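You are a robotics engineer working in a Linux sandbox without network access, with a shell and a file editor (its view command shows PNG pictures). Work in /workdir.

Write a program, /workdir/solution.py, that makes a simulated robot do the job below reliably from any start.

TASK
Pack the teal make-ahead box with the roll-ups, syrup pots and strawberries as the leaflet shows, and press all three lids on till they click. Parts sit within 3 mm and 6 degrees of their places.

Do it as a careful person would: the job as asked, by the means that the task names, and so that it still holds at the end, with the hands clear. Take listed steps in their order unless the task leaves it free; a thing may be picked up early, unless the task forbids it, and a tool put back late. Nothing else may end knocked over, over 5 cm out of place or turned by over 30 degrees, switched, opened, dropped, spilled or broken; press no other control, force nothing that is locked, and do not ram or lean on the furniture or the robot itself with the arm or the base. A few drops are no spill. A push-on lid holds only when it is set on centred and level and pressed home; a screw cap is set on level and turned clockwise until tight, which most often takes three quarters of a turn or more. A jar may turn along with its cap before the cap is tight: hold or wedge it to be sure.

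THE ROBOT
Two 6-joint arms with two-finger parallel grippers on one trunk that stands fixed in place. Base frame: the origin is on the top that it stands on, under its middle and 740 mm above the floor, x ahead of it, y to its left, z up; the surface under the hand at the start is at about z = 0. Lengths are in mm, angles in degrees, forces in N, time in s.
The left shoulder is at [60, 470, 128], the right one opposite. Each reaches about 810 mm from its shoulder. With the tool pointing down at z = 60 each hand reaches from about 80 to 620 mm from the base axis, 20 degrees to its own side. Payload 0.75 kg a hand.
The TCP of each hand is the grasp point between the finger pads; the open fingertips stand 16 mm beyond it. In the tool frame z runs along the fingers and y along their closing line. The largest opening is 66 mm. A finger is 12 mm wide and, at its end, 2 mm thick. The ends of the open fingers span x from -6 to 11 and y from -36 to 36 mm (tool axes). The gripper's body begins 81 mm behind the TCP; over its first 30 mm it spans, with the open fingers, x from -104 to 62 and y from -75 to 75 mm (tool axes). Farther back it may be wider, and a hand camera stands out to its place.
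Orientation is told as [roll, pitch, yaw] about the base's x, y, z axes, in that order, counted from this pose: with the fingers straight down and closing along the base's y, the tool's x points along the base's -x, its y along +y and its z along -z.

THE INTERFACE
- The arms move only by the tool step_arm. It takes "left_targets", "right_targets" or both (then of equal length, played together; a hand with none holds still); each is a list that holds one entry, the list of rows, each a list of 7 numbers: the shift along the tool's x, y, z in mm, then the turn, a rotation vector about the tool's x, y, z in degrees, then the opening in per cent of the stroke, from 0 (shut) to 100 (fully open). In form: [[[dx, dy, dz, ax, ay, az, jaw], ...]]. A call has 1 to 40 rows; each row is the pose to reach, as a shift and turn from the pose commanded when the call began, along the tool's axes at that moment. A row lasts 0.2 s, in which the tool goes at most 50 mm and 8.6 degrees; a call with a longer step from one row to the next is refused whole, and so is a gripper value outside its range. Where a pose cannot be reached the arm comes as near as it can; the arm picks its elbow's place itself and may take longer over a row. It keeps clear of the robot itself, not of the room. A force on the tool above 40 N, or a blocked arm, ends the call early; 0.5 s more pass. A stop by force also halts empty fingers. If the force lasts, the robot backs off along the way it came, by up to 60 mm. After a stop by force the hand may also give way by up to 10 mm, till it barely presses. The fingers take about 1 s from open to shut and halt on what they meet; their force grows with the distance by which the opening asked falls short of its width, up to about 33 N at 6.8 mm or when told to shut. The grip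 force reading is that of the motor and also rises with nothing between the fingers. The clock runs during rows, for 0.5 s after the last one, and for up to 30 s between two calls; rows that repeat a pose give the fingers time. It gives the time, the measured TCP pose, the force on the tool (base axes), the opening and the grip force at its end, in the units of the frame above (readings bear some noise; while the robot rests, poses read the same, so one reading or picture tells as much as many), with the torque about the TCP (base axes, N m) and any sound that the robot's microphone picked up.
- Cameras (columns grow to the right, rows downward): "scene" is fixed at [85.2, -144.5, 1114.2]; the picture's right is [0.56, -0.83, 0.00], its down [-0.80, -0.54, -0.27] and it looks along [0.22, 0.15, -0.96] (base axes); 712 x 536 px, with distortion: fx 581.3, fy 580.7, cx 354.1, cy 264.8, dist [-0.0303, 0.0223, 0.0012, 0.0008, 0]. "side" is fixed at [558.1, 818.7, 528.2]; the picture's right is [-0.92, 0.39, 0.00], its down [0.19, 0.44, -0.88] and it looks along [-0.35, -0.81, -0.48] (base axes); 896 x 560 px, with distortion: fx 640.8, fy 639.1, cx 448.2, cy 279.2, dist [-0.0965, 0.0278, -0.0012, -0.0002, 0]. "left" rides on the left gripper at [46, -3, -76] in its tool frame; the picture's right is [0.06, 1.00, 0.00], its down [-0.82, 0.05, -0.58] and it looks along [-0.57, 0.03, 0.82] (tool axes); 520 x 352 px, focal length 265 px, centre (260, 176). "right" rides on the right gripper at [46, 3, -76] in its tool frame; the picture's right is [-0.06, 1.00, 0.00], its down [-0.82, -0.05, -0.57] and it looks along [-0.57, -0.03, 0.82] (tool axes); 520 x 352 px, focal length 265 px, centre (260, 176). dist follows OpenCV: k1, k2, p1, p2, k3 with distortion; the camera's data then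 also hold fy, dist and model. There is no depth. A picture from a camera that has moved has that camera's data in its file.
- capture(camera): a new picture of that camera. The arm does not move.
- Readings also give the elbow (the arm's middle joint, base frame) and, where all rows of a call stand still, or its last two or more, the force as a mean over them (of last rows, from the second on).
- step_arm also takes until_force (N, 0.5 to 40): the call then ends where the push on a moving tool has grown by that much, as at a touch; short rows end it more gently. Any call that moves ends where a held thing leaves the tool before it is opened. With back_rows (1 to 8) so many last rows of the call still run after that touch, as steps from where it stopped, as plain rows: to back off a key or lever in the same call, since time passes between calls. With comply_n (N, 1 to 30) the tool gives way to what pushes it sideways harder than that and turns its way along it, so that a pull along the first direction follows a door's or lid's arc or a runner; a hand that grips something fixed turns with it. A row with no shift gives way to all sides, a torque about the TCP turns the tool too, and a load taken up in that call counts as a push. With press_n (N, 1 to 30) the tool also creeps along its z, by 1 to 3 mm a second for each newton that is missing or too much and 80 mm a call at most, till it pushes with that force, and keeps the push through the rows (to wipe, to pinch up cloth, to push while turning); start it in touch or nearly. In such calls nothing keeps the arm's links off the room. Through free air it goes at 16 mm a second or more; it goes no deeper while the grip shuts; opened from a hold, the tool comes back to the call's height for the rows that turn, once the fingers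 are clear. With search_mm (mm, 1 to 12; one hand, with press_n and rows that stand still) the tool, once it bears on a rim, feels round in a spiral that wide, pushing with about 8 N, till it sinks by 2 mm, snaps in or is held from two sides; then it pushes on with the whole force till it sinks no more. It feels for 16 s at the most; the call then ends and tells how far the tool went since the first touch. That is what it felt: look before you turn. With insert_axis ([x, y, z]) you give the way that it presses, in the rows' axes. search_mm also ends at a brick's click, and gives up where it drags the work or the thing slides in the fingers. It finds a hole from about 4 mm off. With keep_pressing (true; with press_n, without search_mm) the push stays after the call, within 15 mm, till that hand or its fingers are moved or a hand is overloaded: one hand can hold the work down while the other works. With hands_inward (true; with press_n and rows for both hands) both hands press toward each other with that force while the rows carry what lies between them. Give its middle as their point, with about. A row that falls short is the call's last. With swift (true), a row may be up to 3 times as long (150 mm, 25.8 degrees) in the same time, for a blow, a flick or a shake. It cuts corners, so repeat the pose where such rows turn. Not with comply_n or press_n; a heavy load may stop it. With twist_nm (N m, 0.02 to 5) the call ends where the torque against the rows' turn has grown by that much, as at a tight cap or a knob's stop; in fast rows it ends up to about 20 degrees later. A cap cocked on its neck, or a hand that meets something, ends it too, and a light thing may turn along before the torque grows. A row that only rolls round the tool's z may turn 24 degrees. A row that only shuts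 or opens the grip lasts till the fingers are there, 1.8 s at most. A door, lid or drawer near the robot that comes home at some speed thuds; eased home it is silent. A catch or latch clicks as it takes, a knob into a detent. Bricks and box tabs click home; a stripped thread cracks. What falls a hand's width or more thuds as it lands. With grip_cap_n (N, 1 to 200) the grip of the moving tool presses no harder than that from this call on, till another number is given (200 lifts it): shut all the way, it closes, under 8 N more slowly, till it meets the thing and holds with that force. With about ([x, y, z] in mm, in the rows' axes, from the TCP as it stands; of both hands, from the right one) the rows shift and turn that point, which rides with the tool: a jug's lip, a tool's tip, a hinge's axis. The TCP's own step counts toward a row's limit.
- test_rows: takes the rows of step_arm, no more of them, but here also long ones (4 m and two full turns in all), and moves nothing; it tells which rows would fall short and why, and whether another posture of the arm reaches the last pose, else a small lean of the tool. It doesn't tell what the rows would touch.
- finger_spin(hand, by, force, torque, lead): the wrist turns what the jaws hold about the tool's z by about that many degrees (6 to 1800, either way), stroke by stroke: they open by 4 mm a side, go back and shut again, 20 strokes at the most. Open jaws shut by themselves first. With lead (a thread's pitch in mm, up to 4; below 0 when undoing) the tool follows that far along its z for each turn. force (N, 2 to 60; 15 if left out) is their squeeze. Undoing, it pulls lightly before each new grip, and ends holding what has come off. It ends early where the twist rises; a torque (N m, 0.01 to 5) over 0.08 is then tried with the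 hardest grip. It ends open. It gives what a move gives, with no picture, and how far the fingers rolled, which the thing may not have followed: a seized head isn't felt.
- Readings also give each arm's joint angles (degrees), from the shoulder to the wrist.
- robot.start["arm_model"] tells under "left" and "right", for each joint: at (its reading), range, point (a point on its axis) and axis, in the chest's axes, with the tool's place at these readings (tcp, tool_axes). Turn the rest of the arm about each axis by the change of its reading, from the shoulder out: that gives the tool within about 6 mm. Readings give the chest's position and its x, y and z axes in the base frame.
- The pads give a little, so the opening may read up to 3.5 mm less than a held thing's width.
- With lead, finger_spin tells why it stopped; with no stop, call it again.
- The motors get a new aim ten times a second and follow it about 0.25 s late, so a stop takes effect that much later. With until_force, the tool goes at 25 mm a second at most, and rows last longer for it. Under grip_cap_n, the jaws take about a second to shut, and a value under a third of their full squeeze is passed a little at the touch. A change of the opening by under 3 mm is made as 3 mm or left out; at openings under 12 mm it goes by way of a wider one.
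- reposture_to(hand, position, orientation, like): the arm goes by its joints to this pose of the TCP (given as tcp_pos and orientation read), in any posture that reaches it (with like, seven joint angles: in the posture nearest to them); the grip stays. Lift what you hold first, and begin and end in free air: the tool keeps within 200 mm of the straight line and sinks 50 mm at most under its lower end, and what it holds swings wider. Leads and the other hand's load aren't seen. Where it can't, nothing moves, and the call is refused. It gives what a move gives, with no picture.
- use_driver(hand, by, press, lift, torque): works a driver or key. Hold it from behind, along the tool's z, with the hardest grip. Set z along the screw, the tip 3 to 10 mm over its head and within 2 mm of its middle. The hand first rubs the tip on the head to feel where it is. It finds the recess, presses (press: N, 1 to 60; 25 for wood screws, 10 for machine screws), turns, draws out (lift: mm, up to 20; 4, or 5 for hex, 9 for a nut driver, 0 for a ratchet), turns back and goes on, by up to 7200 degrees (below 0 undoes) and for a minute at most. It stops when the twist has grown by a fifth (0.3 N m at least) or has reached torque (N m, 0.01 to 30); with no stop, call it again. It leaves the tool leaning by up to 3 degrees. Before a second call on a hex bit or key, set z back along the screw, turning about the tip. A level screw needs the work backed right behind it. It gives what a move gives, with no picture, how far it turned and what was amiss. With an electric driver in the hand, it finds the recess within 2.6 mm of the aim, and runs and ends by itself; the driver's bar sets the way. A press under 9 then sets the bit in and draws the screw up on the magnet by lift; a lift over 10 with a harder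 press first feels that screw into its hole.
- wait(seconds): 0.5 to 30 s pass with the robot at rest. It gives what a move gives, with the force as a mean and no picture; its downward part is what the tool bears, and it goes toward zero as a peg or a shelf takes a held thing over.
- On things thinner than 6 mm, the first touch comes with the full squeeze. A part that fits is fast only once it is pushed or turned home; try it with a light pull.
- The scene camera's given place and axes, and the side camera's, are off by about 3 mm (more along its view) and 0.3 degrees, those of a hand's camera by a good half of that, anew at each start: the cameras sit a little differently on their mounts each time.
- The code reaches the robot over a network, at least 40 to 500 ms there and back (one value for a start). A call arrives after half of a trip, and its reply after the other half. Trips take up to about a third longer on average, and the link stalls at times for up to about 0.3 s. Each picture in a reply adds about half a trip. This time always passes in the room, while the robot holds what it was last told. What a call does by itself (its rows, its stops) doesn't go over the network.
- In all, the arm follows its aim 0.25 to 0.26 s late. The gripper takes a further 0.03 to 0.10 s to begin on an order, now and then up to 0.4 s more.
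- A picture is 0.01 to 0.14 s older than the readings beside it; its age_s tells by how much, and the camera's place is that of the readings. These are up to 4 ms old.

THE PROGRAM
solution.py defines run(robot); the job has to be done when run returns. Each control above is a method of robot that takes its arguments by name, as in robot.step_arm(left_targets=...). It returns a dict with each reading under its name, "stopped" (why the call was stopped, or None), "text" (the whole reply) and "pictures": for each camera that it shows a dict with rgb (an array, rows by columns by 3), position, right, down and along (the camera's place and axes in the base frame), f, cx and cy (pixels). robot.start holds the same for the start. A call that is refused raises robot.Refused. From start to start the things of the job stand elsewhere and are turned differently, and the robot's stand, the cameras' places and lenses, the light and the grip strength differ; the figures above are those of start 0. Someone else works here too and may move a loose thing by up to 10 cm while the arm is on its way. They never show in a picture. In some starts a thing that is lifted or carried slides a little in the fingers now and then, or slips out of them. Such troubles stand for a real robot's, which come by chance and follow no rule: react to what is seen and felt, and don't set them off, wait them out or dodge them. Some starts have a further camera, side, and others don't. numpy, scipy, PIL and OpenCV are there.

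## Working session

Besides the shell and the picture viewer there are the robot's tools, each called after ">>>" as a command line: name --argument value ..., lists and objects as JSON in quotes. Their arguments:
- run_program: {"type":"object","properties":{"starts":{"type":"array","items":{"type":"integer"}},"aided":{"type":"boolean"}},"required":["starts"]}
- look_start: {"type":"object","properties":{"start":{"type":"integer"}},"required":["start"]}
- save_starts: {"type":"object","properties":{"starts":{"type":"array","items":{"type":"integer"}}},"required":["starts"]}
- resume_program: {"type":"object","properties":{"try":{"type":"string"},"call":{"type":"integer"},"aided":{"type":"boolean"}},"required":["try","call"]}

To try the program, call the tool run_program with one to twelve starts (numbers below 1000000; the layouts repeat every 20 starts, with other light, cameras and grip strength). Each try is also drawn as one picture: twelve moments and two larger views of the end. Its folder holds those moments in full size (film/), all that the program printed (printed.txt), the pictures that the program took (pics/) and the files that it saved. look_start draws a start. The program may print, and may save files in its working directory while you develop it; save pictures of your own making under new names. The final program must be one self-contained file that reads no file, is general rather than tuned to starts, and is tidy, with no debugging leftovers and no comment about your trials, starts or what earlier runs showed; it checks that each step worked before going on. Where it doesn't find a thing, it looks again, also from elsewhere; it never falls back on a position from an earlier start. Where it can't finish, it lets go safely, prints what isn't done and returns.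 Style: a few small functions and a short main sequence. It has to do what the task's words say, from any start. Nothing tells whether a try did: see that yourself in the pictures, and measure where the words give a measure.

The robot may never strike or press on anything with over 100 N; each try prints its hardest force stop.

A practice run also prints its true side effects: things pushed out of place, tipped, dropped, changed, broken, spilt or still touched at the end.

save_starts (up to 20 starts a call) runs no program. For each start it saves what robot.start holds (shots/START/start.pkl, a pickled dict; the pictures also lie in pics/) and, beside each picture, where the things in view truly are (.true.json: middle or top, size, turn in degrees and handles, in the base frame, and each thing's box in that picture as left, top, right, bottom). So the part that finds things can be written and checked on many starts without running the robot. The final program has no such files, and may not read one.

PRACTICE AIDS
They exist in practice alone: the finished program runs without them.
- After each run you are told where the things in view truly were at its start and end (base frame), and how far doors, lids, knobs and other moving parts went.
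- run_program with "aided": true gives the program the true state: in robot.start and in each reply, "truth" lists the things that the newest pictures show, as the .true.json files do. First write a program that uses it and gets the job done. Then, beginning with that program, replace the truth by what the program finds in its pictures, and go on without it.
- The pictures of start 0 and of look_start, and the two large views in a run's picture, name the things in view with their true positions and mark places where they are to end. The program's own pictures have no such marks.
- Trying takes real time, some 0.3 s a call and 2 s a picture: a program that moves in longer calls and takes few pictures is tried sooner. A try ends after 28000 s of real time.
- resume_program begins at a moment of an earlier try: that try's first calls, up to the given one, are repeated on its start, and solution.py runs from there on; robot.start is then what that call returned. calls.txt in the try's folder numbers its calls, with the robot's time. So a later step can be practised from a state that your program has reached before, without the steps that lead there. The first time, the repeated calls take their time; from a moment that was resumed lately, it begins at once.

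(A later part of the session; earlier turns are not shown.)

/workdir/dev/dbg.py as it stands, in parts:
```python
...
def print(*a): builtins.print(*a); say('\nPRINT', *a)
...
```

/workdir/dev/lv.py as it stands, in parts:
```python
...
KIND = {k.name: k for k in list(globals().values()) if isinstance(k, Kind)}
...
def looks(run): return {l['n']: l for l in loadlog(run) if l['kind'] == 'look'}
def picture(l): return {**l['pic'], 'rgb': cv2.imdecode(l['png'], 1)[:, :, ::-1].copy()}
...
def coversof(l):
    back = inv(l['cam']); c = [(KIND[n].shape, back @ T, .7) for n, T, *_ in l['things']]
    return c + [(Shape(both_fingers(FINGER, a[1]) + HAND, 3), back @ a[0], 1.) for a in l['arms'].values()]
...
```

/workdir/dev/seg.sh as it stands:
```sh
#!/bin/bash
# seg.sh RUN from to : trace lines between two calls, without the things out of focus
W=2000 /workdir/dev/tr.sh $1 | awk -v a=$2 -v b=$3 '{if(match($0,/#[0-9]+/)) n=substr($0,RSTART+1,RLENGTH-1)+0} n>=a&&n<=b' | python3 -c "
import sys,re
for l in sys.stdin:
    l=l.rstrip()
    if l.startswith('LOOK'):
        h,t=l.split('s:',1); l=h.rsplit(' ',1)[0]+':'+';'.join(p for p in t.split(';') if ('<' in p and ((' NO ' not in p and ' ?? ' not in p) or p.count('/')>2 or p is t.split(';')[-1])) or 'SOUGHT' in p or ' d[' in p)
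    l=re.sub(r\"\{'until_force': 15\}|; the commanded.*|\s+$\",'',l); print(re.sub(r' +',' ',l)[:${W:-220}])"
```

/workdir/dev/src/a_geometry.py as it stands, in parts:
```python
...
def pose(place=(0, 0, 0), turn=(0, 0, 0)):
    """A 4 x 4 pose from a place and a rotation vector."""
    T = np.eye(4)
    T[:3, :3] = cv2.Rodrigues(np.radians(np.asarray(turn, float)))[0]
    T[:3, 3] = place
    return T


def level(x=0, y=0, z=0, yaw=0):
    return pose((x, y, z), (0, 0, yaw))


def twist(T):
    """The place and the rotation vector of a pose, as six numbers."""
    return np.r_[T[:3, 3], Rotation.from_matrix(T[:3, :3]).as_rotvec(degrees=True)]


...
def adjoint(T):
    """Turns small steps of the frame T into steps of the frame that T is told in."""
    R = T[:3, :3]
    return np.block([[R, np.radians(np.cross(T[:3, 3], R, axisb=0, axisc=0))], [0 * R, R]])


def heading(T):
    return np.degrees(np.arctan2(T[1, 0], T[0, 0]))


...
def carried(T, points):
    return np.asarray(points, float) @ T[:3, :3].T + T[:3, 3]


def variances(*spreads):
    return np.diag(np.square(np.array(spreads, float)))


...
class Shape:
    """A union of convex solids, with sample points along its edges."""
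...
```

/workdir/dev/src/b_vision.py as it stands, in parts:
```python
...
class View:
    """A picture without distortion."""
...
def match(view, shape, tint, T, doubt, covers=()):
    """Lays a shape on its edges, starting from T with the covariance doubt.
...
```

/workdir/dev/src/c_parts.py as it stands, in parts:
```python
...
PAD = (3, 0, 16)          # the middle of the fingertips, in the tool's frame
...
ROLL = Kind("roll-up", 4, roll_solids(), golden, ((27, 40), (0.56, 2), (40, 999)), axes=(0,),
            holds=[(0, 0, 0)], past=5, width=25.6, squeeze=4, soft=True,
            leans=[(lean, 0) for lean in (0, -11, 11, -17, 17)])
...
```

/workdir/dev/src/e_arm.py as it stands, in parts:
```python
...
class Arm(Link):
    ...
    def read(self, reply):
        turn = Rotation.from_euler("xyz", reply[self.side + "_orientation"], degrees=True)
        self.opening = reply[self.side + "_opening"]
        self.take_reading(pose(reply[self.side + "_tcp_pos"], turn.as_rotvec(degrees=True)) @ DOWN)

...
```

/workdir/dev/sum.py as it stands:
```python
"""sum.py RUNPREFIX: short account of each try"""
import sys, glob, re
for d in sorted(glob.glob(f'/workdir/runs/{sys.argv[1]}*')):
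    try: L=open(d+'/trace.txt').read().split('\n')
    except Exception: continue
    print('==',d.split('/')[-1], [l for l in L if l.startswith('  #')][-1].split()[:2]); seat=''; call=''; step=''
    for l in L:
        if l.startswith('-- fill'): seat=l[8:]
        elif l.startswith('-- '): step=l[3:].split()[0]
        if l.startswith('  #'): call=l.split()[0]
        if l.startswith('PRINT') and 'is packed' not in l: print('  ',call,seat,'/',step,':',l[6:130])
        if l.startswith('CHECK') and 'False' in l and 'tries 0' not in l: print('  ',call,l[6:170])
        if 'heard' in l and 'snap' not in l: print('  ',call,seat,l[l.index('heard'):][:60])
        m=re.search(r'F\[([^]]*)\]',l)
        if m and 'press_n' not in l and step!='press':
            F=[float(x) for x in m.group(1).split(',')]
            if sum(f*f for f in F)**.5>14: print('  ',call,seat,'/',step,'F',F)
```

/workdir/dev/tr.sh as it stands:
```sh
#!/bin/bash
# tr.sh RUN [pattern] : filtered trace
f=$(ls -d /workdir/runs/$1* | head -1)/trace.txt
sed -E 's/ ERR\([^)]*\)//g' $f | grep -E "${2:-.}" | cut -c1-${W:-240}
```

>>> run_program --starts '[2,11,13,17]' --aided true

```text
start 2: the program ran to its end; ended at 1052 s after 544 calls; force stops 0; side effects: none; picture: runs/023_start2/film.png
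truly, at the start (base frame, mm): make-ahead box middle [314.0, 85.0, 28.0], turned -93.0 degrees; long divider middle [283.0, -160.0, 27.0], turned -90.0 degrees; short divider middle [243.0, -125.0, 27.0], turned -90.0 degrees; roll-up rack middle [400.0, 489.0, 24.0], turned -90.0 degrees; french toast roll-up middle [474.0, 334.0, 22.0], turned -90.0 degrees; french toast roll-up middle [418.0, 334.0, 22.0], turned -90.0 degrees; french toast roll-up middle [362.0, 334.0, 22.0], turned -90.0 degrees; french toast roll-up middle [306.0, 334.0, 22.0], turned -90.0 degrees; syrup pot middle [250.0, 519.0, 21.0], turned -90.0 degrees; garnish strawberry middle [244.0, 369.0, 21.0], turned -90.0 degrees; syrup pot middle [266.0, 442.0, 21.0], turned -26.0 degrees; garnish strawberry middle [244.0, 294.0, 21.0], turned -90.0 degrees; syrup pot lid middle [104.0, -283.0, 5.0], turned -76.0 degrees; syrup pot lid middle [255.0, -325.0, 9.0], turned -90.0 degrees; make-ahead box lid middle [411.0, -180.0, 18.0], turned 89.0 degrees; box lid tray middle [365.0, -215.0, 8.0], turned -90.0 degrees
truly, at the end (base frame, mm): make-ahead box middle [190.0, 75.0, 28.0], turned -90.0 degrees; long divider middle [191.0, 67.0, 27.0], turned 0.0 degrees; short divider middle [191.0, 14.0, 27.0], turned -90.0 degrees; roll-up rack middle [191.0, 129.0, 24.0], turned -90.0 degrees; french toast roll-up middle [216.0, 129.0, 21.0], turned -90.0 degrees; french toast roll-up middle [166.0, 129.0, 21.0], turned -90.0 degrees; french toast roll-up middle [256.0, 126.0, 21.0], turned -90.0 degrees; french toast roll-up middle [126.0, 129.0, 21.0], turned -90.0 degrees; syrup pot middle [144.0, -7.0, 21.0], turned -180.0 degrees; garnish strawberry middle [144.0, 38.0, 20.0], turned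 1.0 degrees; syrup pot middle [238.0, -7.0, 21.0], turned -85.0 degrees; garnish strawberry middle [237.0, 38.0, 20.0], turned 2.0 degrees; syrup pot lid middle [238.0, -7.0, 35.0], turned -30.0 degrees; syrup pot lid middle [144.0, -7.0, 35.0], turned -46.0 degrees; make-ahead box lid middle [190.0, 75.0, 62.0], turned 90.0 degrees; roll-up tray middle [356.0, 404.0, 9.0], turned -90.0 degrees
The box is packed and its three lids have clicked.

start 11: the program ran to its end; ended at 990 s after 728 calls; force stops 0; side effects: none; picture: runs/023_start11/film.png
truly, at the start (base frame, mm): make-ahead box middle [372.0, -2.0, 28.0], turned -97.0 degrees; long divider middle [283.0, -260.0, 27.0], turned -90.0 degrees; short divider middle [243.0, -225.0, 27.0], turned -90.0 degrees; roll-up rack middle [405.0, 398.0, 24.0], turned -89.0 degrees; french toast roll-up middle [481.0, 245.0, 22.0], turned -89.0 degrees; french toast roll-up middle [425.0, 244.0, 22.0], turned -89.0 degrees; french toast roll-up middle [369.0, 243.0, 22.0], turned -89.0 degrees; french toast roll-up middle [313.0, 242.0, 22.0], turned -89.0 degrees; syrup pot middle [254.0, 426.0, 21.0], turned -89.0 degrees; garnish strawberry middle [250.0, 275.0, 21.0], turned -89.0 degrees; syrup pot middle [275.0, 364.0, 21.0], turned -61.0 degrees; garnish strawberry middle [251.0, 201.0, 21.0], turned -89.0 degrees; syrup pot lid middle [59.0, -339.0, 5.0], turned 138.0 degrees; syrup pot lid middle [266.0, -430.0, 9.0], turned -121.0 degrees; make-ahead box lid middle [415.0, -315.0, 18.0], turned -90.0 degrees; roll-up tray middle [361.0, 313.0, 9.0], turned -89.0 degrees
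truly, at the end (base frame, mm): make-ahead box middle [178.0, 25.0, 28.0], turned -92.0 degrees; long divider middle [178.0, 16.0, 27.0], turned -2.0 degrees; short divider middle [176.0, -37.0, 27.0], turned -92.0 degrees; roll-up rack middle [178.0, 80.0, 24.0], turned -92.0 degrees; french toast roll-up middle [204.0, 77.0, 21.0], turned -92.0 degrees; french toast roll-up middle [151.0, 82.0, 21.0], turned -92.0 degrees; french toast roll-up middle [242.0, 77.0, 21.0], turned -92.0 degrees; french toast roll-up middle [114.0, 84.0, 21.0], turned -92.0 degrees; syrup pot middle [129.0, -57.0, 21.0], turned -164.0 degrees; garnish strawberry middle [131.0, -11.0, 20.0], turned 1.0 degrees; syrup pot middle [223.0, -60.0, 21.0], turned -3.0 degrees; garnish strawberry middle [225.0, -15.0, 20.0], turned 0.0 degrees; syrup pot lid middle [223.0, -60.0, 35.0], turned 132.0 degrees; syrup pot lid middle [129.0, -57.0, 35.0], turned -60.0 degrees; make-ahead box lid middle [415.0, -320.0, 18.0], turned -91.0 degrees; box lid tray middle [365.0, -315.0, 8.0], turned -90.0 degrees
Setback: the box does not go in
Setback: the box does not go in
Setback: the long divider does not go in
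Setback: the syrup pot does not go in
Setback: the box is not where it was
Setback: the left hand falls short
Setback: the left hand falls short
Setback: the left hand falls short
Setback: the left hand falls short
Setback: the left hand falls short
Setback: the left hand falls short
Setback: the left hand falls short
Setback: the left hand falls short
Setback: the left hand falls short
Stopped: the box lid could not be put in place
Not done: box lid

start 13: the program ran to its end; ended at 705 s after 511 calls; force stops 0; side effects: none; picture: runs/023_start13/film.png
truly, at the start (base frame, mm): make-ahead box middle [271.0, -3.0, 28.0], turned 164.0 degrees; long divider middle [283.0, -260.0, 27.0], turned -90.0 degrees; short divider middle [243.0, -225.0, 27.0], turned -90.0 degrees; roll-up rack middle [410.0, 380.0, 24.0], turned -90.0 degrees; french toast roll-up middle [484.0, 225.0, 22.0], turned -90.0 degrees; french toast roll-up middle [428.0, 225.0, 22.0], turned -90.0 degrees; french toast roll-up middle [372.0, 225.0, 22.0], turned -90.0 degrees; french toast roll-up middle [316.0, 225.0, 22.0], turned -90.0 degrees; syrup pot middle [260.0, 410.0, 21.0], turned -90.0 degrees; garnish strawberry middle [253.0, 260.0, 21.0], turned -90.0 degrees; syrup pot middle [260.0, 335.0, 21.0], turned -90.0 degrees; garnish strawberry middle [253.0, 185.0, 21.0], turned -90.0 degrees; syrup pot lid middle [99.0, -278.0, 5.0], turned -92.0 degrees; syrup pot lid middle [267.0, -443.0, 9.0], turned -103.0 degrees; make-ahead box lid middle [415.0, -315.0, 18.0], turned -90.0 degrees; roll-up tray middle [365.0, 295.0, 9.0], turned -90.0 degrees
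truly, at the end (base frame, mm): make-ahead box middle [198.0, 2.0, 28.0], turned -90.0 degrees; long divider middle [198.0, -7.0, 27.0], turned 0.0 degrees; short divider middle [199.0, -59.0, 27.0], turned -89.0 degrees; roll-up rack middle [199.0, 54.0, 24.0], turned -88.0 degrees; french toast roll-up middle [484.0, 225.0, 22.0], turned -90.0 degrees; french toast roll-up middle [431.0, 221.0, 22.0], turned -90.0 degrees; french toast roll-up middle [263.0, 57.0, 21.0], turned -88.0 degrees; french toast roll-up middle [136.0, 53.0, 21.0], turned -88.0 degrees; syrup pot middle [260.0, 410.0, 21.0], turned -90.0 degrees; garnish strawberry middle [253.0, 260.0, 21.0], turned -90.0 degrees; syrup pot middle [260.0, 335.0, 21.0], turned -90.0 degrees; garnish strawberry middle [253.0, 185.0, 21.0], turned -90.0 degrees; syrup pot lid middle [99.0, -278.0, 5.0], turned -92.0 degrees; syrup pot lid middle [267.0, -443.0, 9.0], turned -103.0 degrees; make-ahead box lid middle [415.0, -315.0, 18.0], turned -90.0 degrees; box lid tray middle [365.0, -315.0, 8.0], turned -90.0 degrees
Setback: the roll-up does not go in
Setback: the roll-up does not go in
Setback: the roll-up does not go in
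Setback: the roll-up does not go in
Setback: the roll-up does not go in
Setback: the roll-up does not go in
Setback: the roll-up does not go in
Setback: the roll-up does not go in
Setback: the roll-up does not go in
Setback: the roll-up does not go in
Stopped: the roll-up could not be put in place
Not done: roll-up, roll-up, syrup pot, syrup pot, pot lid, pot lid, strawberry, strawberry, box lid

start 17: the program ran to its end; ended at 982 s after 613 calls; force stops 0; side effects: none; picture: runs/023_start17/film.png
truly, at the start (base frame, mm): make-ahead box middle [348.0, -4.0, 28.0], turned -1.0 degrees; long divider middle [205.0, -293.0, 23.0], turned 92.0 degrees; short divider middle [243.0, -225.0, 27.0], turned -90.0 degrees; roll-up rack middle [410.0, 380.0, 24.0], turned -90.0 degrees; french toast roll-up middle [484.0, 225.0, 22.0], turned -90.0 degrees; french toast roll-up middle [428.0, 225.0, 22.0], turned -90.0 degrees; french toast roll-up middle [372.0, 225.0, 22.0], turned -90.0 degrees; french toast roll-up middle [316.0, 225.0, 22.0], turned -90.0 degrees; syrup pot middle [260.0, 410.0, 21.0], turned -90.0 degrees; garnish strawberry middle [253.0, 260.0, 21.0], turned -90.0 degrees; syrup pot middle [260.0, 335.0, 21.0], turned -90.0 degrees; garnish strawberry middle [253.0, 185.0, 21.0], turned -90.0 degrees; syrup pot lid middle [100.0, -339.0, 5.0], turned -159.0 degrees; syrup pot lid middle [255.0, -425.0, 9.0], turned -90.0 degrees; make-ahead box lid middle [415.0, -315.0, 18.0], turned -90.0 degrees; roll-up tray middle [365.0, 295.0, 9.0], turned -90.0 degrees
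truly, at the end (base frame, mm): make-ahead box middle [190.0, 4.0, 28.0], turned -90.0 degrees; long divider middle [190.0, -4.0, 27.0], turned 0.0 degrees; short divider middle [191.0, -56.0, 27.0], turned -89.0 degrees; roll-up rack middle [190.0, 56.0, 24.0], turned -89.0 degrees; french toast roll-up middle [216.0, 56.0, 21.0], turned -89.0 degrees; french toast roll-up middle [164.0, 53.0, 21.0], turned -90.0 degrees; french toast roll-up middle [254.0, 56.0, 21.0], turned -89.0 degrees; french toast roll-up middle [126.0, 55.0, 21.0], turned -89.0 degrees; syrup pot middle [145.0, -78.0, 21.0], turned -149.0 degrees; garnish strawberry middle [145.0, -34.0, 20.0], turned 3.0 degrees; syrup pot middle [238.0, -79.0, 21.0], turned -30.0 degrees; garnish strawberry middle [238.0, -33.0, 20.0], turned 3.0 degrees; syrup pot lid middle [238.0, -79.0, 36.0], turned -114.0 degrees; syrup pot lid middle [145.0, -78.0, 35.0], turned -36.0 degrees; make-ahead box lid middle [190.0, 4.0, 62.0], turned -90.0 degrees; box lid tray middle [366.0, -315.0, 8.0], turned -90.0 degrees
Setback: the box is not where it was
Setback: the long divider does not go in
The box is packed and its three lids have clicked.
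```

```bash
cd /workdir && ls runs/023_start2; python3 dev/sum.py 023 | cut -c1-170 | grep -v 'falls short' | head -70
```

```text
calls.txt
film
film.png
log.pkl
pics
printed.txt
solution.py
trace.txt
== 023_start11 ['#728', 't=990']
   #49 box / insert F [-1.9, 6.7, 19.4]
   #50 box / insert F [-2.1, 6.2, 16.5]
   #53 box / insert F [-2.6, 5.6, 17.3]
   #59 box / insert F [0.6, 3.6, 15.4]
   #59 box / insert : Setback: the box does not go in
   #62 box / recover F [-0.2, 3.9, 15.1]
   #76 box / insert F [-1.4, 8.1, 13.0]
   #77 box / insert F [-3.5, 7.0, 13.8]
   #86 box / insert : Setback: the box does not go in
   #103 box / insert F [-1.1, 4.4, 13.3]
   #104 box / insert F [-2.0, 5.0, 15.2]
   #150 long divider / insert F [-0.9, -2.9, 16.3]
   #160 long divider / insert : Setback: the long divider does not go in
   #468 syrup pot / insert : Setback: the syrup pot does not go in
   #603 strawberry False offset [3.17 1.09 1.55] tries 1 rel [-0.9 -3.   1.   0.  -0.2  1.5] TRUE in box (39.2 46.7 4.3 | 94.0 tilt 0.0) 0
   #687 box lid / insert F [0.6, -8.4, 14.4]
   #690 box lid / insert F [0.5, -11.9, 16.3]
   #690 box lid / insert : Setback: the box is not where it was
   #693 box lid / recover F [1.6, -11.0, 15.0]
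   #695 box lid / recover F [5.7, 30.3, 3.6]
   #696 box lid / recover F [5.1, 31.1, 3.9]
   #697 box lid / recover F [-3.7, -24.3, -5.3]
   #698 box lid / recover F [5.0, 30.5, 3.3]
   #699 box lid / recover F [4.4, 30.7, 2.6]
   #700 box lid / recover F [-3.5, -24.4, -5.8]
   #701 box lid / recover F [5.3, 29.5, 3.7]
   #702 box lid / recover F [5.6, 30.1, 4.1]
   #703 box lid / recover F [-4.2, -24.5, -6.5]
   #704 box lid / recover F [5.2, 29.0, 3.9]
   #705 box lid / recover F [4.6, 29.7, 4.1]
   #706 box lid / recover F [-5.1, -26.1, -6.1]
   #707 box lid / recover F [5.3, 28.9, 4.6]
   #708 box lid / recover F [5.8, 29.8, 4.5]
   #709 box lid / recover F [-4.4, -25.4, -6.4]
   #710 box lid / recover F [5.7, 29.7, 4.5]
   #711 box lid / recover F [5.7, 28.9, 5.7]
   #712 box lid / recover F [-3.6, -26.3, -6.6]
   #713 box lid / recover F [6.1, 28.5, 4.7]
   #714 box lid / recover F [6.0, 28.4, 4.9]
   #715 box lid / recover F [-5.1, -26.2, -6.4]
   #716 box lid / recover F [5.8, 29.3, 6.1]
   #717 box lid / recover F [5.0, 29.3, 4.8]
   #718 box lid / recover F [-5.0, -26.4, -7.7]
   #719 box lid / recover F [4.8, 28.2, 5.8]
   #720 box lid / recover F [4.8, 29.5, 7.2]
   #721 box lid / recover F [-3.7, -25.1, -7.8]
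   #721 box lid / recover : Stopped: the box lid could not be put in place
   #728 box lid / let_go : Not done: box lid
== 023_start13 ['#511', 't=705']
   #262 roll-up / insert F [-0.5, 1.3, 14.0]
   #268 roll-up / insert : Setback: the roll-up does not go in
   #282 roll-up / insert F [-2.8, 3.8, 15.5]
   #291 roll-up / insert F [-1.6, 2.1, 14.1]
   #294 roll-up / insert : Setback: the roll-up does not go in
   #308 roll-up / insert F [-2.3, 2.6, 16.6]
   #320 roll-up / insert F [-1.4, 1.0, 14.7]
   #320 roll-up / insert : Setback: the roll-up does not go in
   #334 roll-up / insert F [-3.0, 5.0, 13.3]
   #337 roll-up / insert F [-1.2, 4.1, 15.8]
   #340 roll-up / insert F [-2.0, 3.6, 16.5]
   #346 roll-up / insert F [-1.8, 4.3, 15.7]
   #346 roll-up / insert : Setback: the roll-up does not go in
   #349 roll-up / recover F [-1.7, 3.6, 15.6]
   #360 roll-up / insert F [-1.9, 3.7, 15.6]
   #366 roll-up / insert F [-2.2, 5.1, 13.0]
   #372 roll-up / insert : Setback: the roll-up does not go in
   #389 roll-up / insert F [-2.3, 2.0, 15.5]
   #392 roll-up / insert F [-1.6, 3.9, 15.1]
   #398 roll-up / insert F [-1.6, 3.5, 16.3]
```

```bash
cd /workdir && W=190 dev/seg.sh 023_start11 24 66; echo ......;  W=190 dev/seg.sh 023_start13 236 268
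```

```text
 #24 t=52 r (252.7 -488.8 249.9 | -130.4 tilt 0.7) o66.1 F[1.0, 0.0, -1.1] g0.0 miss [ 2.7 1.2 -0.1]
-- fill box
-- approach box left
 #25 t=57 r (268.6 -189.0 209.4 | -70.0 tilt 31.4) o66.1 F[-1.9, -1.2, -0.5] g0.1 miss [ 0.5 -0. -1.9]
 #26 t=61 l (354.7 114.7 152.6 | 173.1 tilt 0.7) o66.1 F[-1.4, 2.8, -0.9] g0.2 miss [-1. -2.7 -3.8]
LOOK 10 #27 left: box <0.95/0.87/20 0.97/0.88/1> d[ 4.5 0.5 0. 0. 0. -0.3]
 #28 t=62 l (394.3 108.7 91.7 | 173.4 tilt 0.0) o66.1 F[-1.5, 3.1, -0.2] g0.0 miss [1.8 0.4 2.3]
LOOK 11 #29 left: box <0.86/0.82/9 1.00/0.90/2> d[ 0.3 5.7 0. 0. 0. -0.2]
CHECK box False offset [186.23 -0.58 7.25] tries 0 rel [ 9.6 186. -0.8 0.1 -0. -7.3]
-- take box left
 #30 t=64 l (395.1 107.7 90.3 | 172.9 tilt 0.6) o18.7 F[-0.9, -0.2, 0.5] g0.0
 #31 t=66 l (401.0 106.6 78.8 | 172.4 tilt 0.9) o18.7 F[-0.8, 1.7, 0.6] g0.1 miss [ 2.7 -0.8 2.4]
LOOK 12 #32 left: box <0.97/0.91/0 1.00/0.93/0>
 #33 t=68 l (397.2 110.9 42.5 | 173.0 tilt 0.7) o18.7 F[-0.6, 0.3, 1.1] g0.0 miss [-1. 3.4 -2.6]
 #34 t=70 l (397.2 108.5 42.1 | 173.0 tilt 0.2) o3.6 F[1.6, -1.7, 4.5] g30.7 {'grip_cap_n': 200}
 #35 t=71 l (394.3 111.7 62.6 | 173.1 tilt 1.1) o3.6 F[0.2, -0.5, -4.7] g31.0 miss [-2.9 3.2 -4.5]
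LOOK 13 #36 left: box <0.87/0.87/1 0.87/0.87/0>
-- carry box left
 #37 t=73 l (392.3 114.7 108.2 | 173.0 tilt 2.3) o3.8 F[-0.9, -1.4, -3.9] g30.8 miss [-2.3 2.7 -6.3]
 #38 t=77 l (197.0 121.7 107.2 | 180.0 tilt 1.3) o3.8 F[1.1, -3.5, -2.7] g31.5 miss [ 0. 3.3 -3.6]
LOOK 14 #39 left: box <0.88/0.88/1 0.89/0.86/0>; strawberry d[-0.3 0.6 0.1 -0. -0. 1.2]
LOOK 15 #40 right: box d[ 0.1 -2.9 2.3 -0.4 -0.4 -0.3]
 #41 t=80 l (198.5 118.5 66.1 | 179.9 tilt 0.4) o4.1 F[0.3, 0.4, -1.6] g30.9 miss [0.8 0.1 0. ]
 #42 t=81 l (197.9 118.0 57.1 | -179.9 tilt 0.2) o3.8 F[0.4, 0.8, -1.7] g30.7 miss [ 0.2 -0.4 1. ]
LOOK 16 #43 left: box <0.87/0.87/1 0.88/0.86/0>
LOOK 17 #44 right:
-- insert box left
 #45 t=83 l (197.9 118.2 54.2 | -179.9 tilt 0.1) o3.6 F[0.2, 0.9, -0.8] g30.8 miss [ 0.2 -0.2 0.1]
 #46 t=84 l (198.1 118.0 47.3 | -180.0 tilt 0.1) o3.6 F[1.1, 1.3, 6.4] g30.6 miss [ 0.4 -0.4 0.7]
LOOK 18 #47 left: box <0.86/0.86/2 0.85/0.85/0>
LOOK 19 #48 right:
 #49 t=86 l (198.1 117.8 47.2 | 180.0 tilt 0.1) o3.6 F[-1.9, 6.7, 19.4] g31.1 miss [ 0.4 -0.6 6.2]
 #50 t=89 l (198.2 117.5 47.0 | 179.8 tilt 0.5) o3.6 F[-2.1, 6.2, 16.5] g30.9 miss [ 0.5 -0.9 6. ]
LOOK 20 #51 left: box <0.89/0.89/1 0.87/0.87/0>
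LOOK 21 #52 right:
 #53 t=93 l (198.3 117.3 46.9 | 179.9 tilt 0.5) o3.6 F[-2.6, 5.6, 17.3] g30.8 miss [ 0.6 -1.1 5.8]
LOOK 22 #54 left: box <0.89/0.89/0 0.88/0.88/0>
LOOK 23 #55 right:
 #56 t=97 l (198.4 117.0 46.8 | 179.8 tilt 0.6) o3.6 F[0.4, 2.9, 12.1] g30.6 miss [ 0.7 -1.4 5.7]
LOOK 24 #57 left: box <0.89/0.89/0 0.89/0.89/0>
LOOK 25 #58 right:
 #59 t=100 l (198.4 116.8 46.6 | 179.9 tilt 0.5) o3.6 F[0.6, 3.6, 15.4] g31.0 miss [ 0.7 -1.5 5.5]
LOOK 26 #60 left: box <0.89/0.89/0 0.89/0.89/0>
LOOK 27 #61 right:
PRINT Setback: the box does not go in
-- recover
 #62 t=102 l (198.5 116.7 46.6 | 179.9 tilt 0.6) o3.6 F[-0.2, 3.9, 15.1] g31.1
 #63 t=104 l (193.4 123.2 98.9 | 179.6 tilt 2.5) o3.6 F[0.5, -0.7, -4.8] g30.6
-- carry box left
 #64 t=105 l (193.1 122.7 118.3 | 179.6 tilt 2.5) o3.6 F[0.1, -0.9, -4.9] g31.1 miss [-0.4 -0.6 -1.1]
 #65 t=106 l (197.4 117.1 112.1 | 179.8 tilt 0.2) o3.8 F[-0.4, 0.2, -1.0] g30.9 miss [-0.3 -1.3 2. ]
LOOK 28 #66 left: box <0.83/0.83/2 0.85/0.82/0>
......
 #236 t=342 l (407.3 254.5 136.3 | 90.3 tilt 10.7) o66.1 F[2.3, -2.1, -0.3] g0.1 miss [ 0.2 0.2 -0.9]
LOOK 89 #237 left: roll-up <0.98/0.98/1 0.99/0.98/0>
 #238 t=344 l (418.8 219.9 84.1 | 89.7 tilt 11.1) o66.1 F[-1.8, 1.3, 0.0] g0.0 miss [1.3 0.6 0.3]
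LOOK 90 #239 left: roll-up <0.98/0.98/1 0.99/0.99/0>
CHECK roll-up False offset [305.21 3.43 0.16] tries 0 rel [ 161.9 -258.7 3.3 0. 0.1 0.1]
-- take roll-up left
 #240 t=347 l (420.2 218.9 84.0 | 89.9 tilt 11.2) o42.1 F[-0.9, 1.1, -0.5] g0.0
 #241 t=349 l (422.6 218.1 58.0 | 89.6 tilt 11.4) o42.1 F[0.5, -0.1, 1.0] g0.1 miss [ 0. -1.1 0.6]
LOOK 91 #242 left: roll-up <0.99/0.99/0 0.99/0.99/0>
 #243 t=351 l (427.0 218.6 34.6 | 89.9 tilt 11.1) o42.1 F[0.0, -0.5, 1.2] g0.1 miss [-0. -0.6 -0. ]
 #244 t=354 l (426.4 220.5 32.0 | 90.1 tilt 10.6) o20.3 F[-1.3, 0.8, 1.9] g4.2 {'grip_cap_n': 4}
 #245 t=356 l (426.1 219.8 56.5 | 89.8 tilt 10.3) o20.5 F[0.4, 0.2, -2.6] g4.8 miss [-0.3 -0.7 -0.5]
LOOK 92 #246 left: roll-up <0.97/0.97/2 0.98/0.98/1>
-- carry roll-up left
 #247 t=358 l (426.8 219.6 89.1 | 89.9 tilt 10.3) o20.5 F[0.2, -0.3, -1.9] g4.7 miss [-0.3 -0.4 -0.7]
 #248 t=363 l (169.0 58.5 89.6 | 89.6 tilt 11.3) o22.3 F[-0.9, -0.5, -1.1] g1.6 miss [ 0.5 -0.3 0.3]
LOOK 93 #249 left: box <0.95/0.91/0 0.95/0.91/0>; rack <0.99/0.96/1 0.99/0.96/0>; roll-up <0.53/0.53/4 0.91/0.91/8> d[ 6.4 1.1 4.8 -0. -0.4 -0. ]
LOOK 94 #250 right: box <0.79/0.74/5 0.82/0.77/3>; rack <0.79/0.68/0 0.78/0.68/0>
 #251 t=366 l (169.0 52.7 46.8 | 89.6 tilt 11.1) o22.3 F[-0.2, 0.2, 1.5] g2.1 miss [-0.7 0.3 -0.4]
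 #252 t=368 l (169.2 51.5 37.6 | 89.5 tilt 11.1) o22.3 F[-0.3, -0.5, 1.3] g1.5 miss [-0.4 -0.9 0.4]
LOOK 95 #253 left: box <0.68/0.69/0 0.68/0.70/0>; rack <1.00/0.86/2 1.00/0.88/2>; roll-up <0.83/0.83/1 0.85/0.85/1>
LOOK 96 #254 right: box <0.76/0.73/2 0.81/0.75/2>; rack <0.80/0.69/0 0.81/0.69/0>
-- insert roll-up left
 #255 t=370 l (169.3 52.2 35.2 | 89.9 tilt 10.6) o22.3 F[0.3, 2.0, -0.1] g1.7 miss [-0.3 0.8 0.3]
 #256 t=372 l (170.2 49.1 29.8 | 89.6 tilt 11.0) o22.3 F[-0.5, 1.4, 2.9] g2.6 miss [ 0.5 -2.4 2.5]
LOOK 97 #257 left: box <0.62/0.65/0 0.71/0.74/0>; rack <1.00/0.89/1 1.00/0.89/1>; roll-up <0.43/0.43/1 0.81/0.81/2> d[ 0.9 0.8 3.3 -0. 5.3 -0.8]
LOOK 98 #258 right: box <0.77/0.74/1 0.77/0.74/1>; rack <0.80/0.69/0 0.81/0.69/0>
 #259 t=376 l (170.5 48.4 25.9 | 90.3 tilt 11.8) o21.2 F[-1.7, 2.9, 6.2] g1.5 miss [-0. -2.6 2.7]
LOOK 99 #260 left: box <0.63/0.63/0 0.70/0.70/0>; rack <1.00/0.95/0 1.00/0.95/0>; roll-up <0.41/0.41/1 0.83/0.83/6> d[ 0.3 0.5 3.8 0.1 5.1 -0.2]
LOOK 100 #261 right: box <0.73/0.72/1 0.74/0.73/1>; rack <0.80/0.69/0 0.80/0.68/0>
 #262 t=381 l (170.5 46.2 25.8 | 90.0 tilt 14.3) o20.9 F[-0.5, 1.3, 14.0] g2.2 miss [-0.6 -4.7 7.4]
LOOK 101 #263 left: rack <1.00/0.96/1 1.00/0.95/0>; roll-up <0.69/0.69/4 0.87/0.87/1> d[-0.8 -0.3 -0.7 0.1 3.9 -0.5]
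LOOK 102 #264 right: box <0.73/0.71/1 0.76/0.72/0>; rack <0.79/0.67/0 0.78/0.67/0>
 #265 t=385 l (170.5 46.4 25.9 | 90.8 tilt 17.1) o20.5 F[-1.5, 2.2, 10.2] g2.5 miss [-0.7 -5.2 7.5]
LOOK 103 #266 left: rack <1.00/0.94/0 1.00/0.94/0>; roll-up <0.82/0.82/6 0.90/0.90/0> d[-1.1 -0.3 -1. 0.1 2.6 -0.5]
LOOK 104 #267 right: box <0.77/0.72/0 0.75/0.72/0>; rack <0.85/0.73/0 0.84/0.73/0>
 #268 t=390 l (170.8 48.8 25.8 | 91.5 tilt 19.4) o20.5 F[-0.1, 1.7, 11.0] g2.3 miss [-0.3 -4.1 6.8]
```

```bash
cd /workdir && cat > dev/tp.py <<'E'
"""tp.py RUN kindname n,n-m : believed and true pose of the nearest thing of a kind"""
import sys; a=sys.argv[1:]; sys.argv=['x']; exec(open('/workdir/dev/lv.py').read().split("if __name__")[0])
TN={'box':'make-ahead box','rack':'roll-up rack','roll-up':'french toast roll-up','pot lid':'syrup pot lid','strawberry':'garnish strawberry','box lid':'make-ahead box lid'}
L=looks(a[0]); k=KIND[a[1]]
for n in [n for part in a[2].split(',') for n in range(int(part.split('-')[0]), int(part.split('-')[-1]) + 1)]:
    l=L[n]; c=[t for t in l['things'] if t[0]==a[1]]; h=[t for t in c if t[2]] or c
    for t in h:
        P=t[1]; mid=carried(P,(0,0,(k.top+k.bottom)/2)); tr=[u for u in l['truth'] or [] if u['name']==TN.get(a[1],a[1])]
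        u=min(tr,key=lambda u:norm(u['centre']-mid)) if tr else None
        B=[u for u in l['truth'] or [] if u['name']=='make-ahead box']; b=[t for t in l['things'] if t[0]=='box']
        print(n,l['name'],t[2],'bel',mid.round(1),'yaw %.1f pitch %.1f roll %.1f'%(heading(P),np.degrees(P[2,0]),np.degrees(P[2,1])),'| true',u and (u['centre'],u['yaw'],u['tilt'],u['foot_top_z']),'| box err',(b[0][1][:3,3]+(0,0,28)-B[0]['centre']).round(1) if B and b else '')
E
python3 dev/tp.py 023_start13 roll-up 92-104; python3 dev/lv.py 023_start13 92,93,95,97,99,98 3 1.05
```

```text
92 left left bel [428.6 222.2  48.3] yaw 90.2 pitch 0.7 roll 0.6 | true ([427.0, 225.0, 46.0], -90.0, 6, [31.0, 61.0]) | box err [-0.2 -3.6 -0.4]
93 left left bel [170.3  66.8  86.6] yaw 89.9 pitch 0.7 roll -0.5 | true ([172.0, 63.0, 81.0], -90.0, 10, [65.0, 97.0]) | box err [-0.3 -3.6 -0.4]
94 right left bel [170.3  66.9  86.7] yaw 89.9 pitch 0.7 roll -0.5 | true ([172.0, 62.0, 81.0], -90.0, 10, [65.0, 97.0]) | box err [-0.3 -3.4 -0.4]
95 left left bel [170.6  60.9  34.7] yaw 89.5 pitch -0.7 roll -0.2 | true ([172.0, 56.0, 29.0], -90.0, 10, [12.0, 45.0]) | box err [-0.3 -3.4 -0.4]
96 right left bel [170.6  61.   34.7] yaw 89.5 pitch -0.7 roll -0.2 | true ([172.0, 56.0, 29.0], -90.0, 10, [12.0, 45.0]) | box err [-0.3 -3.4 -0.4]
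97 left left bel [170.6  59.9  29.8] yaw 88.9 pitch -5.9 roll -0.2 | true ([172.0, 55.0, 25.0], -91.0, 13, [5.0, 45.0]) | box err [-0.3 -3.1 -0.4]
98 right left bel [170.6  59.9  29.8] yaw 88.9 pitch -5.9 roll -0.2 | true ([172.0, 55.0, 25.0], -91.0, 14, [5.0, 45.0]) | box err [-0.2 -3.1 -0.4]
99 left left bel [170.6  59.2  30.7] yaw 89.4 pitch -5.8 roll 0.0 | true ([172.0, 54.0, 25.0], -90.0, 17, [4.0, 46.0]) | box err [-0.  -3.3 -0.4]
100 right left bel [170.6  59.2  30.6] yaw 89.4 pitch -5.8 roll 0.0 | true ([172.0, 54.0, 25.0], -90.0, 17, [4.0, 46.0]) | box err [-0.1 -3.2 -0.4]
101 left left bel [171.1  55.8  30.8] yaw 88.6 pitch -5.0 roll 0.0 | true ([172.0, 53.0, 26.0], -91.0, 17, [5.0, 46.0]) | box err [ 0.2 -3.5 -0.4]
102 right left bel [171.   55.8  30.8] yaw 88.6 pitch -5.0 roll 0.0 | true ([172.0, 52.0, 26.0], -91.0, 17, [5.0, 46.0]) | box err [ 0.1 -3.4 -0.4]
103 left left bel [171.1  54.5  30.7] yaw 88.9 pitch -3.8 roll 0.0 | true ([172.0, 53.0, 26.0], -91.0, 16, [7.0, 46.0]) | box err [ 0.1 -3.6 -0.4]
104 right left bel [171.1  54.5  30.7] yaw 88.9 pitch -3.8 roll 0.0 | true ([172.0, 53.0, 26.0], -91.0, 16, [7.0, 46.0]) | box err [ 0.1 -3.4 -0.4]
```

View /workdir/w/s.png

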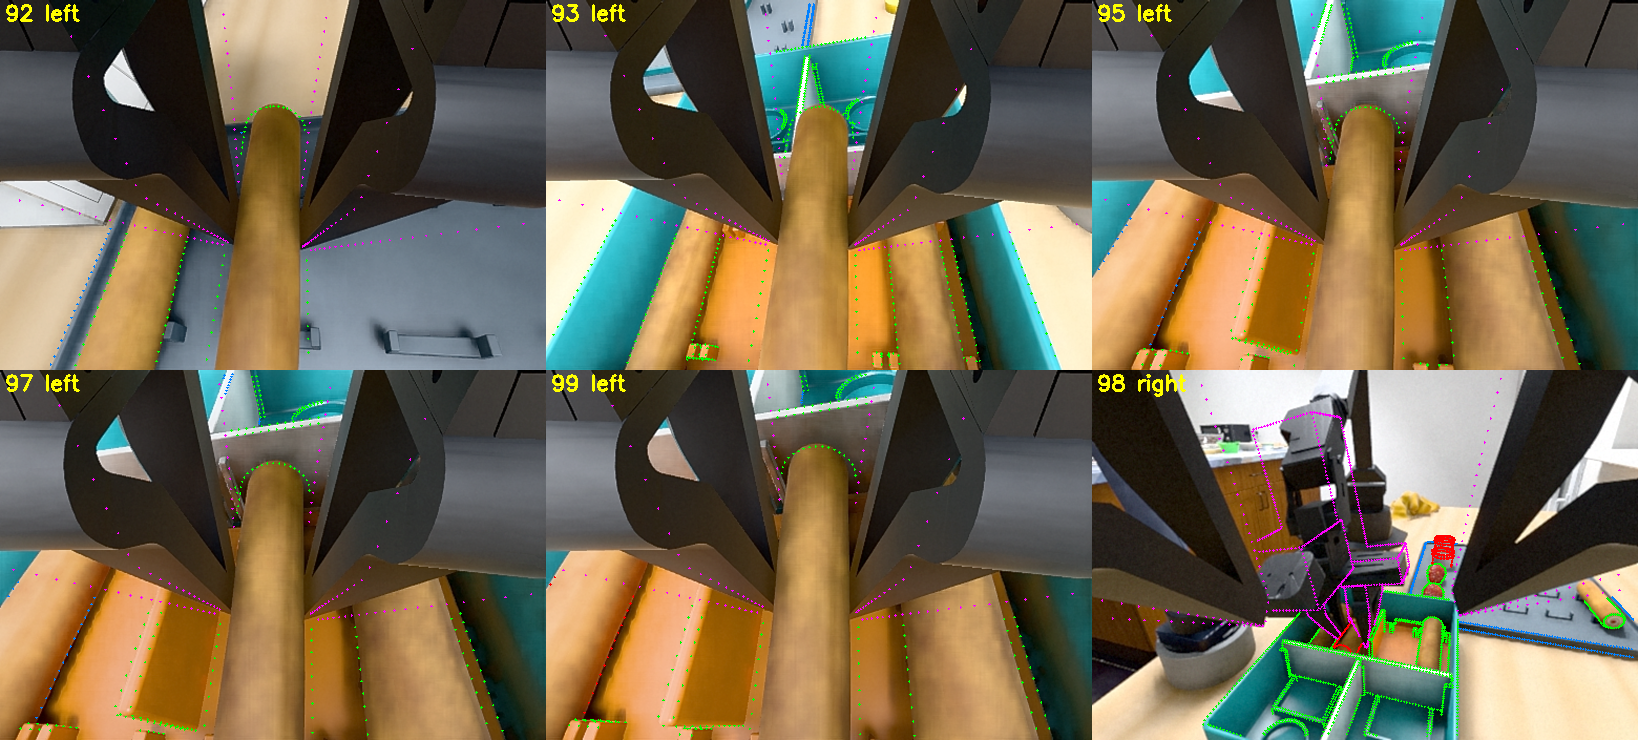

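```bash
cd /workdir && cat > dev/heldroll.py <<'E'
import sys; a=sys.argv[1:]; sys.argv=['x']; exec(open('/workdir/dev/lv.py').read().split("if __name__")[0])
rows=[]
for run in ['018_start40','019_start2','019_start17','023_start2','023_start11','023_start13','023_start17']:
    first=None
    for n,l in looks(run).items():
        h=[(k,t) for k,t in enumerate(l['things']) if t[0]=='roll-up' and t[2]]
        if not h: first=None; continue
        k,t=h[0]
        if t[2]!=l['name']: continue
        A,op=l['arms'][t[2]][:2]
        if first is None: first=inv(A)@t[1]; cnt=0
        cnt+=1
        if cnt>3: continue
        grip=inv(first); cov=coversof(l); cov=cov[:k]+cov[k+1:]; v=View(picture(l)); T=inv(l['cam'])@A@first
        pinch=adjoint(grip@pose(PAD)@level(z=-5)); slack=pinch@variances(3,.5,3,.5,6,1)@pinch.T
        out=[]
        for add in (0,.5,1):
            flat=(op+add)/25.6; turn=grip[:3,:3]
            sh=Shape([s@turn*(1,flat,flat**-.5)@turn.T for s in ROLL.solids])
            f=match(v,sh,golden,T,slack,cov); d=twist(inv(A@first)@l['cam']@f.pose)
            out.append((d[0]*np.sign(first[0,0]),d[2],d[4]*np.sign(first[0,0])))
        rows.append((op,*np.ravel(out)))
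R=np.array(rows); print(len(R)); print('mean',R.mean(0)); print('std ',R.std(0))
for lo,hi in ((18,20.5),(20.5,21.5),(21.5,24)): m=(R[:,0]>lo)&(R[:,0]<=hi); print(lo,hi,m.sum(),R[m].mean(0))
E
python3 dev/heldroll.py
```

```text
87
mean [21.25  0.55  0.34 -0.16 -0.86 -1.14 -0.   -2.12 -2.63  0.4 ]
std  [0.66 1.09 0.99 1.06 1.14 1.11 1.07 1.48 1.16 1.15]
18 20.5 10 [20.29  1.24 -0.13  0.34  0.79 -1.81  0.12  0.25 -3.49  0.3 ]
20.5 21.5 48 [20.97  0.66  0.59 -0.3  -0.84 -0.92 -0.08 -2.28 -2.42  0.31]
21.5 24 29 [22.03  0.12  0.08 -0.11 -1.47 -1.28  0.09 -2.68 -2.7   0.6 ]
```

```bash
cd /workdir && W=170 dev/seg.sh 023_start11 128 175 | grep -v '^--'; python3 dev/tp.py 023_start11 'long divider' 52-66
```

```text
 #128 t=180 r (285.8 -258.0 71.6 | -90.0 tilt 0.5) o28.1 F[0.5, -0.1, 0.5] g0.0 miss [-0.5 0. 0.1]
LOOK 60 #129 right: long divider <0.87/0.86/1 0.86/0.86/0>
 #130 t=182 r (286.0 -257.5 46.4 | -90.0 tilt 0.3) o28.1 F[0.9, -0.5, 1.1] g0.0 miss [-0.3 0.5 -0.1]
 #131 t=184 r (285.4 -258.0 44.5 | -90.0 tilt 0.2) o11.2 F[-0.2, -1.1, 1.5] g30.9 {'grip_cap_n': 200}
 #132 t=185 r (286.3 -256.3 69.5 | -90.0 tilt 0.2) o11.2 F[0.7, 0.1, -2.1] g30.9 miss [0.9 1.8 0. ]
LOOK 61 #133 right: long divider <0.74/0.74/1 0.74/0.74/2>
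 #134 t=187 r (286.6 -254.7 109.0 | -90.2 tilt 0.2) o11.2 F[-0.3, 0.0, -2.1] g31.3 miss [0.6 2.3 0.4]
 #135 t=192 r (187.5 -0.4 109.4 | -0.7 tilt 0.5) o11.2 F[-0.5, -2.9, -1.2] g31.0 miss [0.3 1.6 1.2]
LOOK 62 #136 right: box <0.04/0.22/2 1.00/0.84/2> d[-4.9 2.2 0. 0. -0. -0.1]; long divider <0.88/0.87/1 0.91/0.91/1>
LOOK 63 #137 left: box <0.70/0.59/6 0.74/0.62/3>; pot lid d[-0.7 2.6 -0. 0. 0. 0. ]
 #138 t=194 r (189.1 3.1 98.5 | -0.2 tilt 0.6) o11.2 F[-0.7, -2.5, 0.0] g30.7 miss [-0. 1.3 1.5]
 #139 t=195 r (188.9 2.5 85.9 | -0.4 tilt 0.8) o11.2 F[0.3, 0.7, 0.3] g30.2 miss [-0.2 0.8 -1. ]
LOOK 64 #140 right: box <1.00/0.80/1 1.00/0.83/0>; long divider <0.87/0.87/0 0.92/0.92/2>
LOOK 65 #141 left: box <0.61/0.57/2 0.67/0.61/2>
 #142 t=197 r (189.1 2.1 84.1 | -0.4 tilt 0.8) o11.2 F[0.8, 2.3, 1.0] g30.9 miss [-0.1 0.6 -1. ]
 #143 t=198 r (189.1 1.8 77.1 | -0.5 tilt 0.8) o11.2 F[1.2, 2.7, 0.9] g30.6 miss [-0.1 0.3 -0.5]
LOOK 66 #144 right: box <1.00/0.82/0 1.00/0.81/0>; long divider <0.90/0.88/0 0.93/0.93/1>
LOOK 67 #145 left: box <0.62/0.59/2 0.66/0.62/1>
 #146 t=200 r (189.1 1.4 70.8 | -0.5 tilt 0.8) o11.2 F[0.8, 2.7, 2.1] g30.6 miss [-0. 0.1 0.2]
 #147 t=202 r (189.1 1.1 62.7 | -0.5 tilt 0.8) o11.2 F[0.6, 3.5, 2.0] g31.1 miss [-0.1 -0.1 -0.9]
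 #148 t=203 r (189.0 1.0 56.4 | -0.5 tilt 0.8) o11.2 F[0.5, 1.3, 1.1] g30.5 miss [-0.1 -0.3 -0.3]
 #149 t=204 r (188.8 1.2 50.6 | -0.5 tilt 0.8) o11.2 F[-0.2, 1.7, 2.8] g30.7 miss [-0.3 -0.1 1. ]
 #150 t=206 r (189.0 2.1 50.3 | -0.4 tilt 0.9) o11.2 F[-0.9, -2.9, 16.3] g31.2 miss [-0.2 0.8 6.7]
 #151 t=209 r (189.2 2.4 50.2 | -0.5 tilt 0.8) o11.2 F[-1.4, -4.0, 11.7] g30.3 miss [0.1 1.1 6.6]
LOOK 68 #152 right: box <1.00/0.86/0 1.00/0.86/0>; long divider <0.91/0.90/0 0.92/0.92/1>
LOOK 69 #153 left: box <0.65/0.63/2 0.69/0.65/0>
 #154 t=213 r (189.6 2.0 50.0 | -0.6 tilt 1.1) o11.2 F[0.8, -0.4, 11.9] g30.9 miss [0.7 1. 6.3]
LOOK 70 #155 right: box <1.00/0.85/0 1.00/0.84/0>; long divider <0.92/0.91/0 0.94/0.93/1>
LOOK 71 #156 left: box <0.65/0.63/1 0.68/0.66/0>
 #157 t=217 r (189.7 2.2 49.9 | -0.6 tilt 0.6) o11.2 F[-0.8, -4.8, 6.4] g30.9 miss [0.5 1.4 6.2]
LOOK 72 #158 right: box <1.00/0.87/0 1.00/0.87/0>; long divider <0.91/0.90/0 0.96/0.96/2>
LOOK 73 #159 left: box <0.66/0.64/1 0.68/0.67/1>
 #160 t=221 r (189.8 1.3 49.3 | -0.5 tilt 0.9) o11.2 F[-0.8, -1.3, 10.6] g30.7 miss [0.6 0.5 5.6]
LOOK 74 #161 right: box <1.00/0.85/0 1.00/0.85/0>; long divider <0.91/0.90/1 0.93/0.93/1>
LOOK 75 #162 left: box <0.66/0.64/1 0.69/0.66/0>
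PRINT Setback: the long divider does not go in
 #163 t=222 r (189.8 1.2 49.3 | -0.5 tilt 1.0) o11.2 F[-0.4, -0.6, 10.8] g31.1
 #164 t=224 r (190.0 -5.9 95.1 | -0.8 tilt 2.8) o11.2 F[0.7, 0.7, -1.9] g31.1
 #165 t=225 r (189.8 -6.3 110.3 | -1.0 tilt 2.8) o11.2 F[0.2, 0.5, -2.0] g30.8 miss [-0.2 -0.4 0.3]
 #166 t=226 r (190.9 -1.2 106.9 | -1.0 tilt 0.7) o11.2 F[1.1, 4.1, -0.2] g31.4 miss [ 1.8 -1.7 -1.7]
LOOK 76 #167 right: box <0.10/0.27/3 0.99/0.84/3> d[ 7.2 -1.1 0. 0. -0. -0.1]; long divider <0.87/0.86/0 0.94/0.94/2> d[ 0.9 -0.1 -4.2 -0.1 -0.4 -0. ]
LOOK 77 #168 left: box <0.62/0.56/1 0.64/0.57/1>
 #169 t=228 r (188.4 -8.0 101.2 | -0.9 tilt 1.2) o11.2 F[1.7, 4.1, -0.6] g30.7 miss [-0.7 -1.2 -0.4]
 #170 t=230 r (188.3 -7.5 92.1 | -0.8 tilt 1.1) o11.2 F[-0.1, -0.9, -0.4] g30.9 miss [-0.7 -0.8 0.5]
LOOK 78 #171 right: box <1.00/0.80/1 1.00/0.82/1>; long divider <0.97/0.96/0 0.95/0.95/0>
LOOK 79 #172 left: box <0.67/0.63/1 0.72/0.67/1>
 #173 t=231 r (188.7 -5.1 92.0 | -0.4 tilt 1.2) o11.2 F[-1.0, -2.7, -0.1] g31.2 miss [-0.3 1.5 2.5]
 #174 t=233 r (188.9 -5.7 81.6 | -0.6 tilt 1.2) o11.2 F[0.0, 0.3, 0.8] g31.0 miss [-0.1 0.8 -0.4]
LOOK 80 #175 right: box <0.94/0.79/0 0.94/0.79/0>; long divider <0.97/0.97/0 0.97/0.97/0>
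52 left None bel [ 286.2 -260.8   27.4] yaw 90.0 pitch 0.0 roll 0.1 | true ([283.0, -260.0, 27.0], -90.0, 0, [4.0, 50.0]) | box err [ 7.1 -6.1  3.7]
53 right None bel [ 286.2 -260.8   27.4] yaw 90.0 pitch 0.0 roll 0.1 | true ([283.0, -260.0, 27.0], -90.0, 0, [4.0, 50.0]) | box err [ 7.1 -6.1  3.6]
54 left None bel [ 286.2 -260.8   27.4] yaw 90.0 pitch 0.0 roll 0.1 | true ([283.0, -260.0, 27.0], -90.0, 0, [4.0, 50.0]) | box err [ 7.9 -5.6  3.2]
55 right None bel [ 286.2 -260.8   27.4] yaw 90.0 pitch 0.0 roll 0.1 | true ([283.0, -260.0, 27.0], -90.0, 0, [4.0, 50.0]) | box err [ 7.9 -5.6  3.2]
56 left None bel [ 287.3 -261.    27.4] yaw 90.1 pitch 0.0 roll 0.2 | true ([283.0, -260.0, 27.0], -90.0, 0, [4.0, 50.0]) | box err [ 2.4 -4.1 -0.1]
57 left None bel [ 287.2 -260.8   27.4] yaw 90.1 pitch 0.0 roll 0.2 | true ([283.0, -260.0, 27.0], -90.0, 0, [4.0, 50.0]) | box err [ 2.6 -3.9 -0.1]
58 right None bel [ 287.  -260.9   27.4] yaw 90.2 pitch 0.0 roll 0.1 | true ([283.0, -260.0, 27.0], -90.0, 0, [4.0, 50.0]) | box err [ 2.5 -3.7 -0. ]
59 right None bel [ 286.3 -261.    27.5] yaw 90.1 pitch -0.0 roll 0.2 | true ([283.0, -260.0, 27.0], -90.0, 0, [4.0, 50.0]) | box err [ 2.3 -4.   0. ]
60 right None bel [ 286.3 -261.    27.5] yaw 90.1 pitch -0.1 roll 0.2 | true ([283.0, -260.0, 27.0], -90.0, 0, [4.0, 50.0]) | box err [ 2.1 -3.9  0.1]
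61 right right bel [ 286.1 -259.8   52. ] yaw 90.1 pitch 0.2 roll 0.1 | true ([283.0, -258.0, 46.0], -90.0, 0, [23.0, 69.0]) | box err [ 2.1 -3.9  0.1]
62 right right bel [190.8  -1.   91.3] yaw 179.3 pitch -1.1 roll -0.0 | true ([186.0, -2.0, 85.0], -1.0, 1, [61.0, 110.0]) | box err [4.3 0.9 0.1]
63 left right bel [190.6  -1.8  91.4] yaw 179.3 pitch -1.1 roll 0.0 | true ([186.0, -2.0, 85.0], -1.0, 1, [61.0, 110.0]) | box err [ 4.  -0.2  0.1]
64 right right bel [192.    2.   68.4] yaw 179.6 pitch -0.1 roll -0.0 | true ([187.0, 2.0, 63.0], 0.0, 0, [39.0, 86.0]) | box err [ 3.9 -0.1  0.1]
65 left right bel [192.1   1.7  68.5] yaw 179.6 pitch -0.1 roll -0.0 | true ([187.0, 2.0, 62.0], 0.0, 0, [39.0, 86.0]) | box err [ 4.  -0.4  0.1]
66 right right bel [191.9   1.2  59.3] yaw 179.6 pitch -0.1 roll -0.2 | true ([187.0, 2.0, 53.0], 0.0, 0, [30.0, 77.0]) | box err [3.6 0.7 0.1]
```

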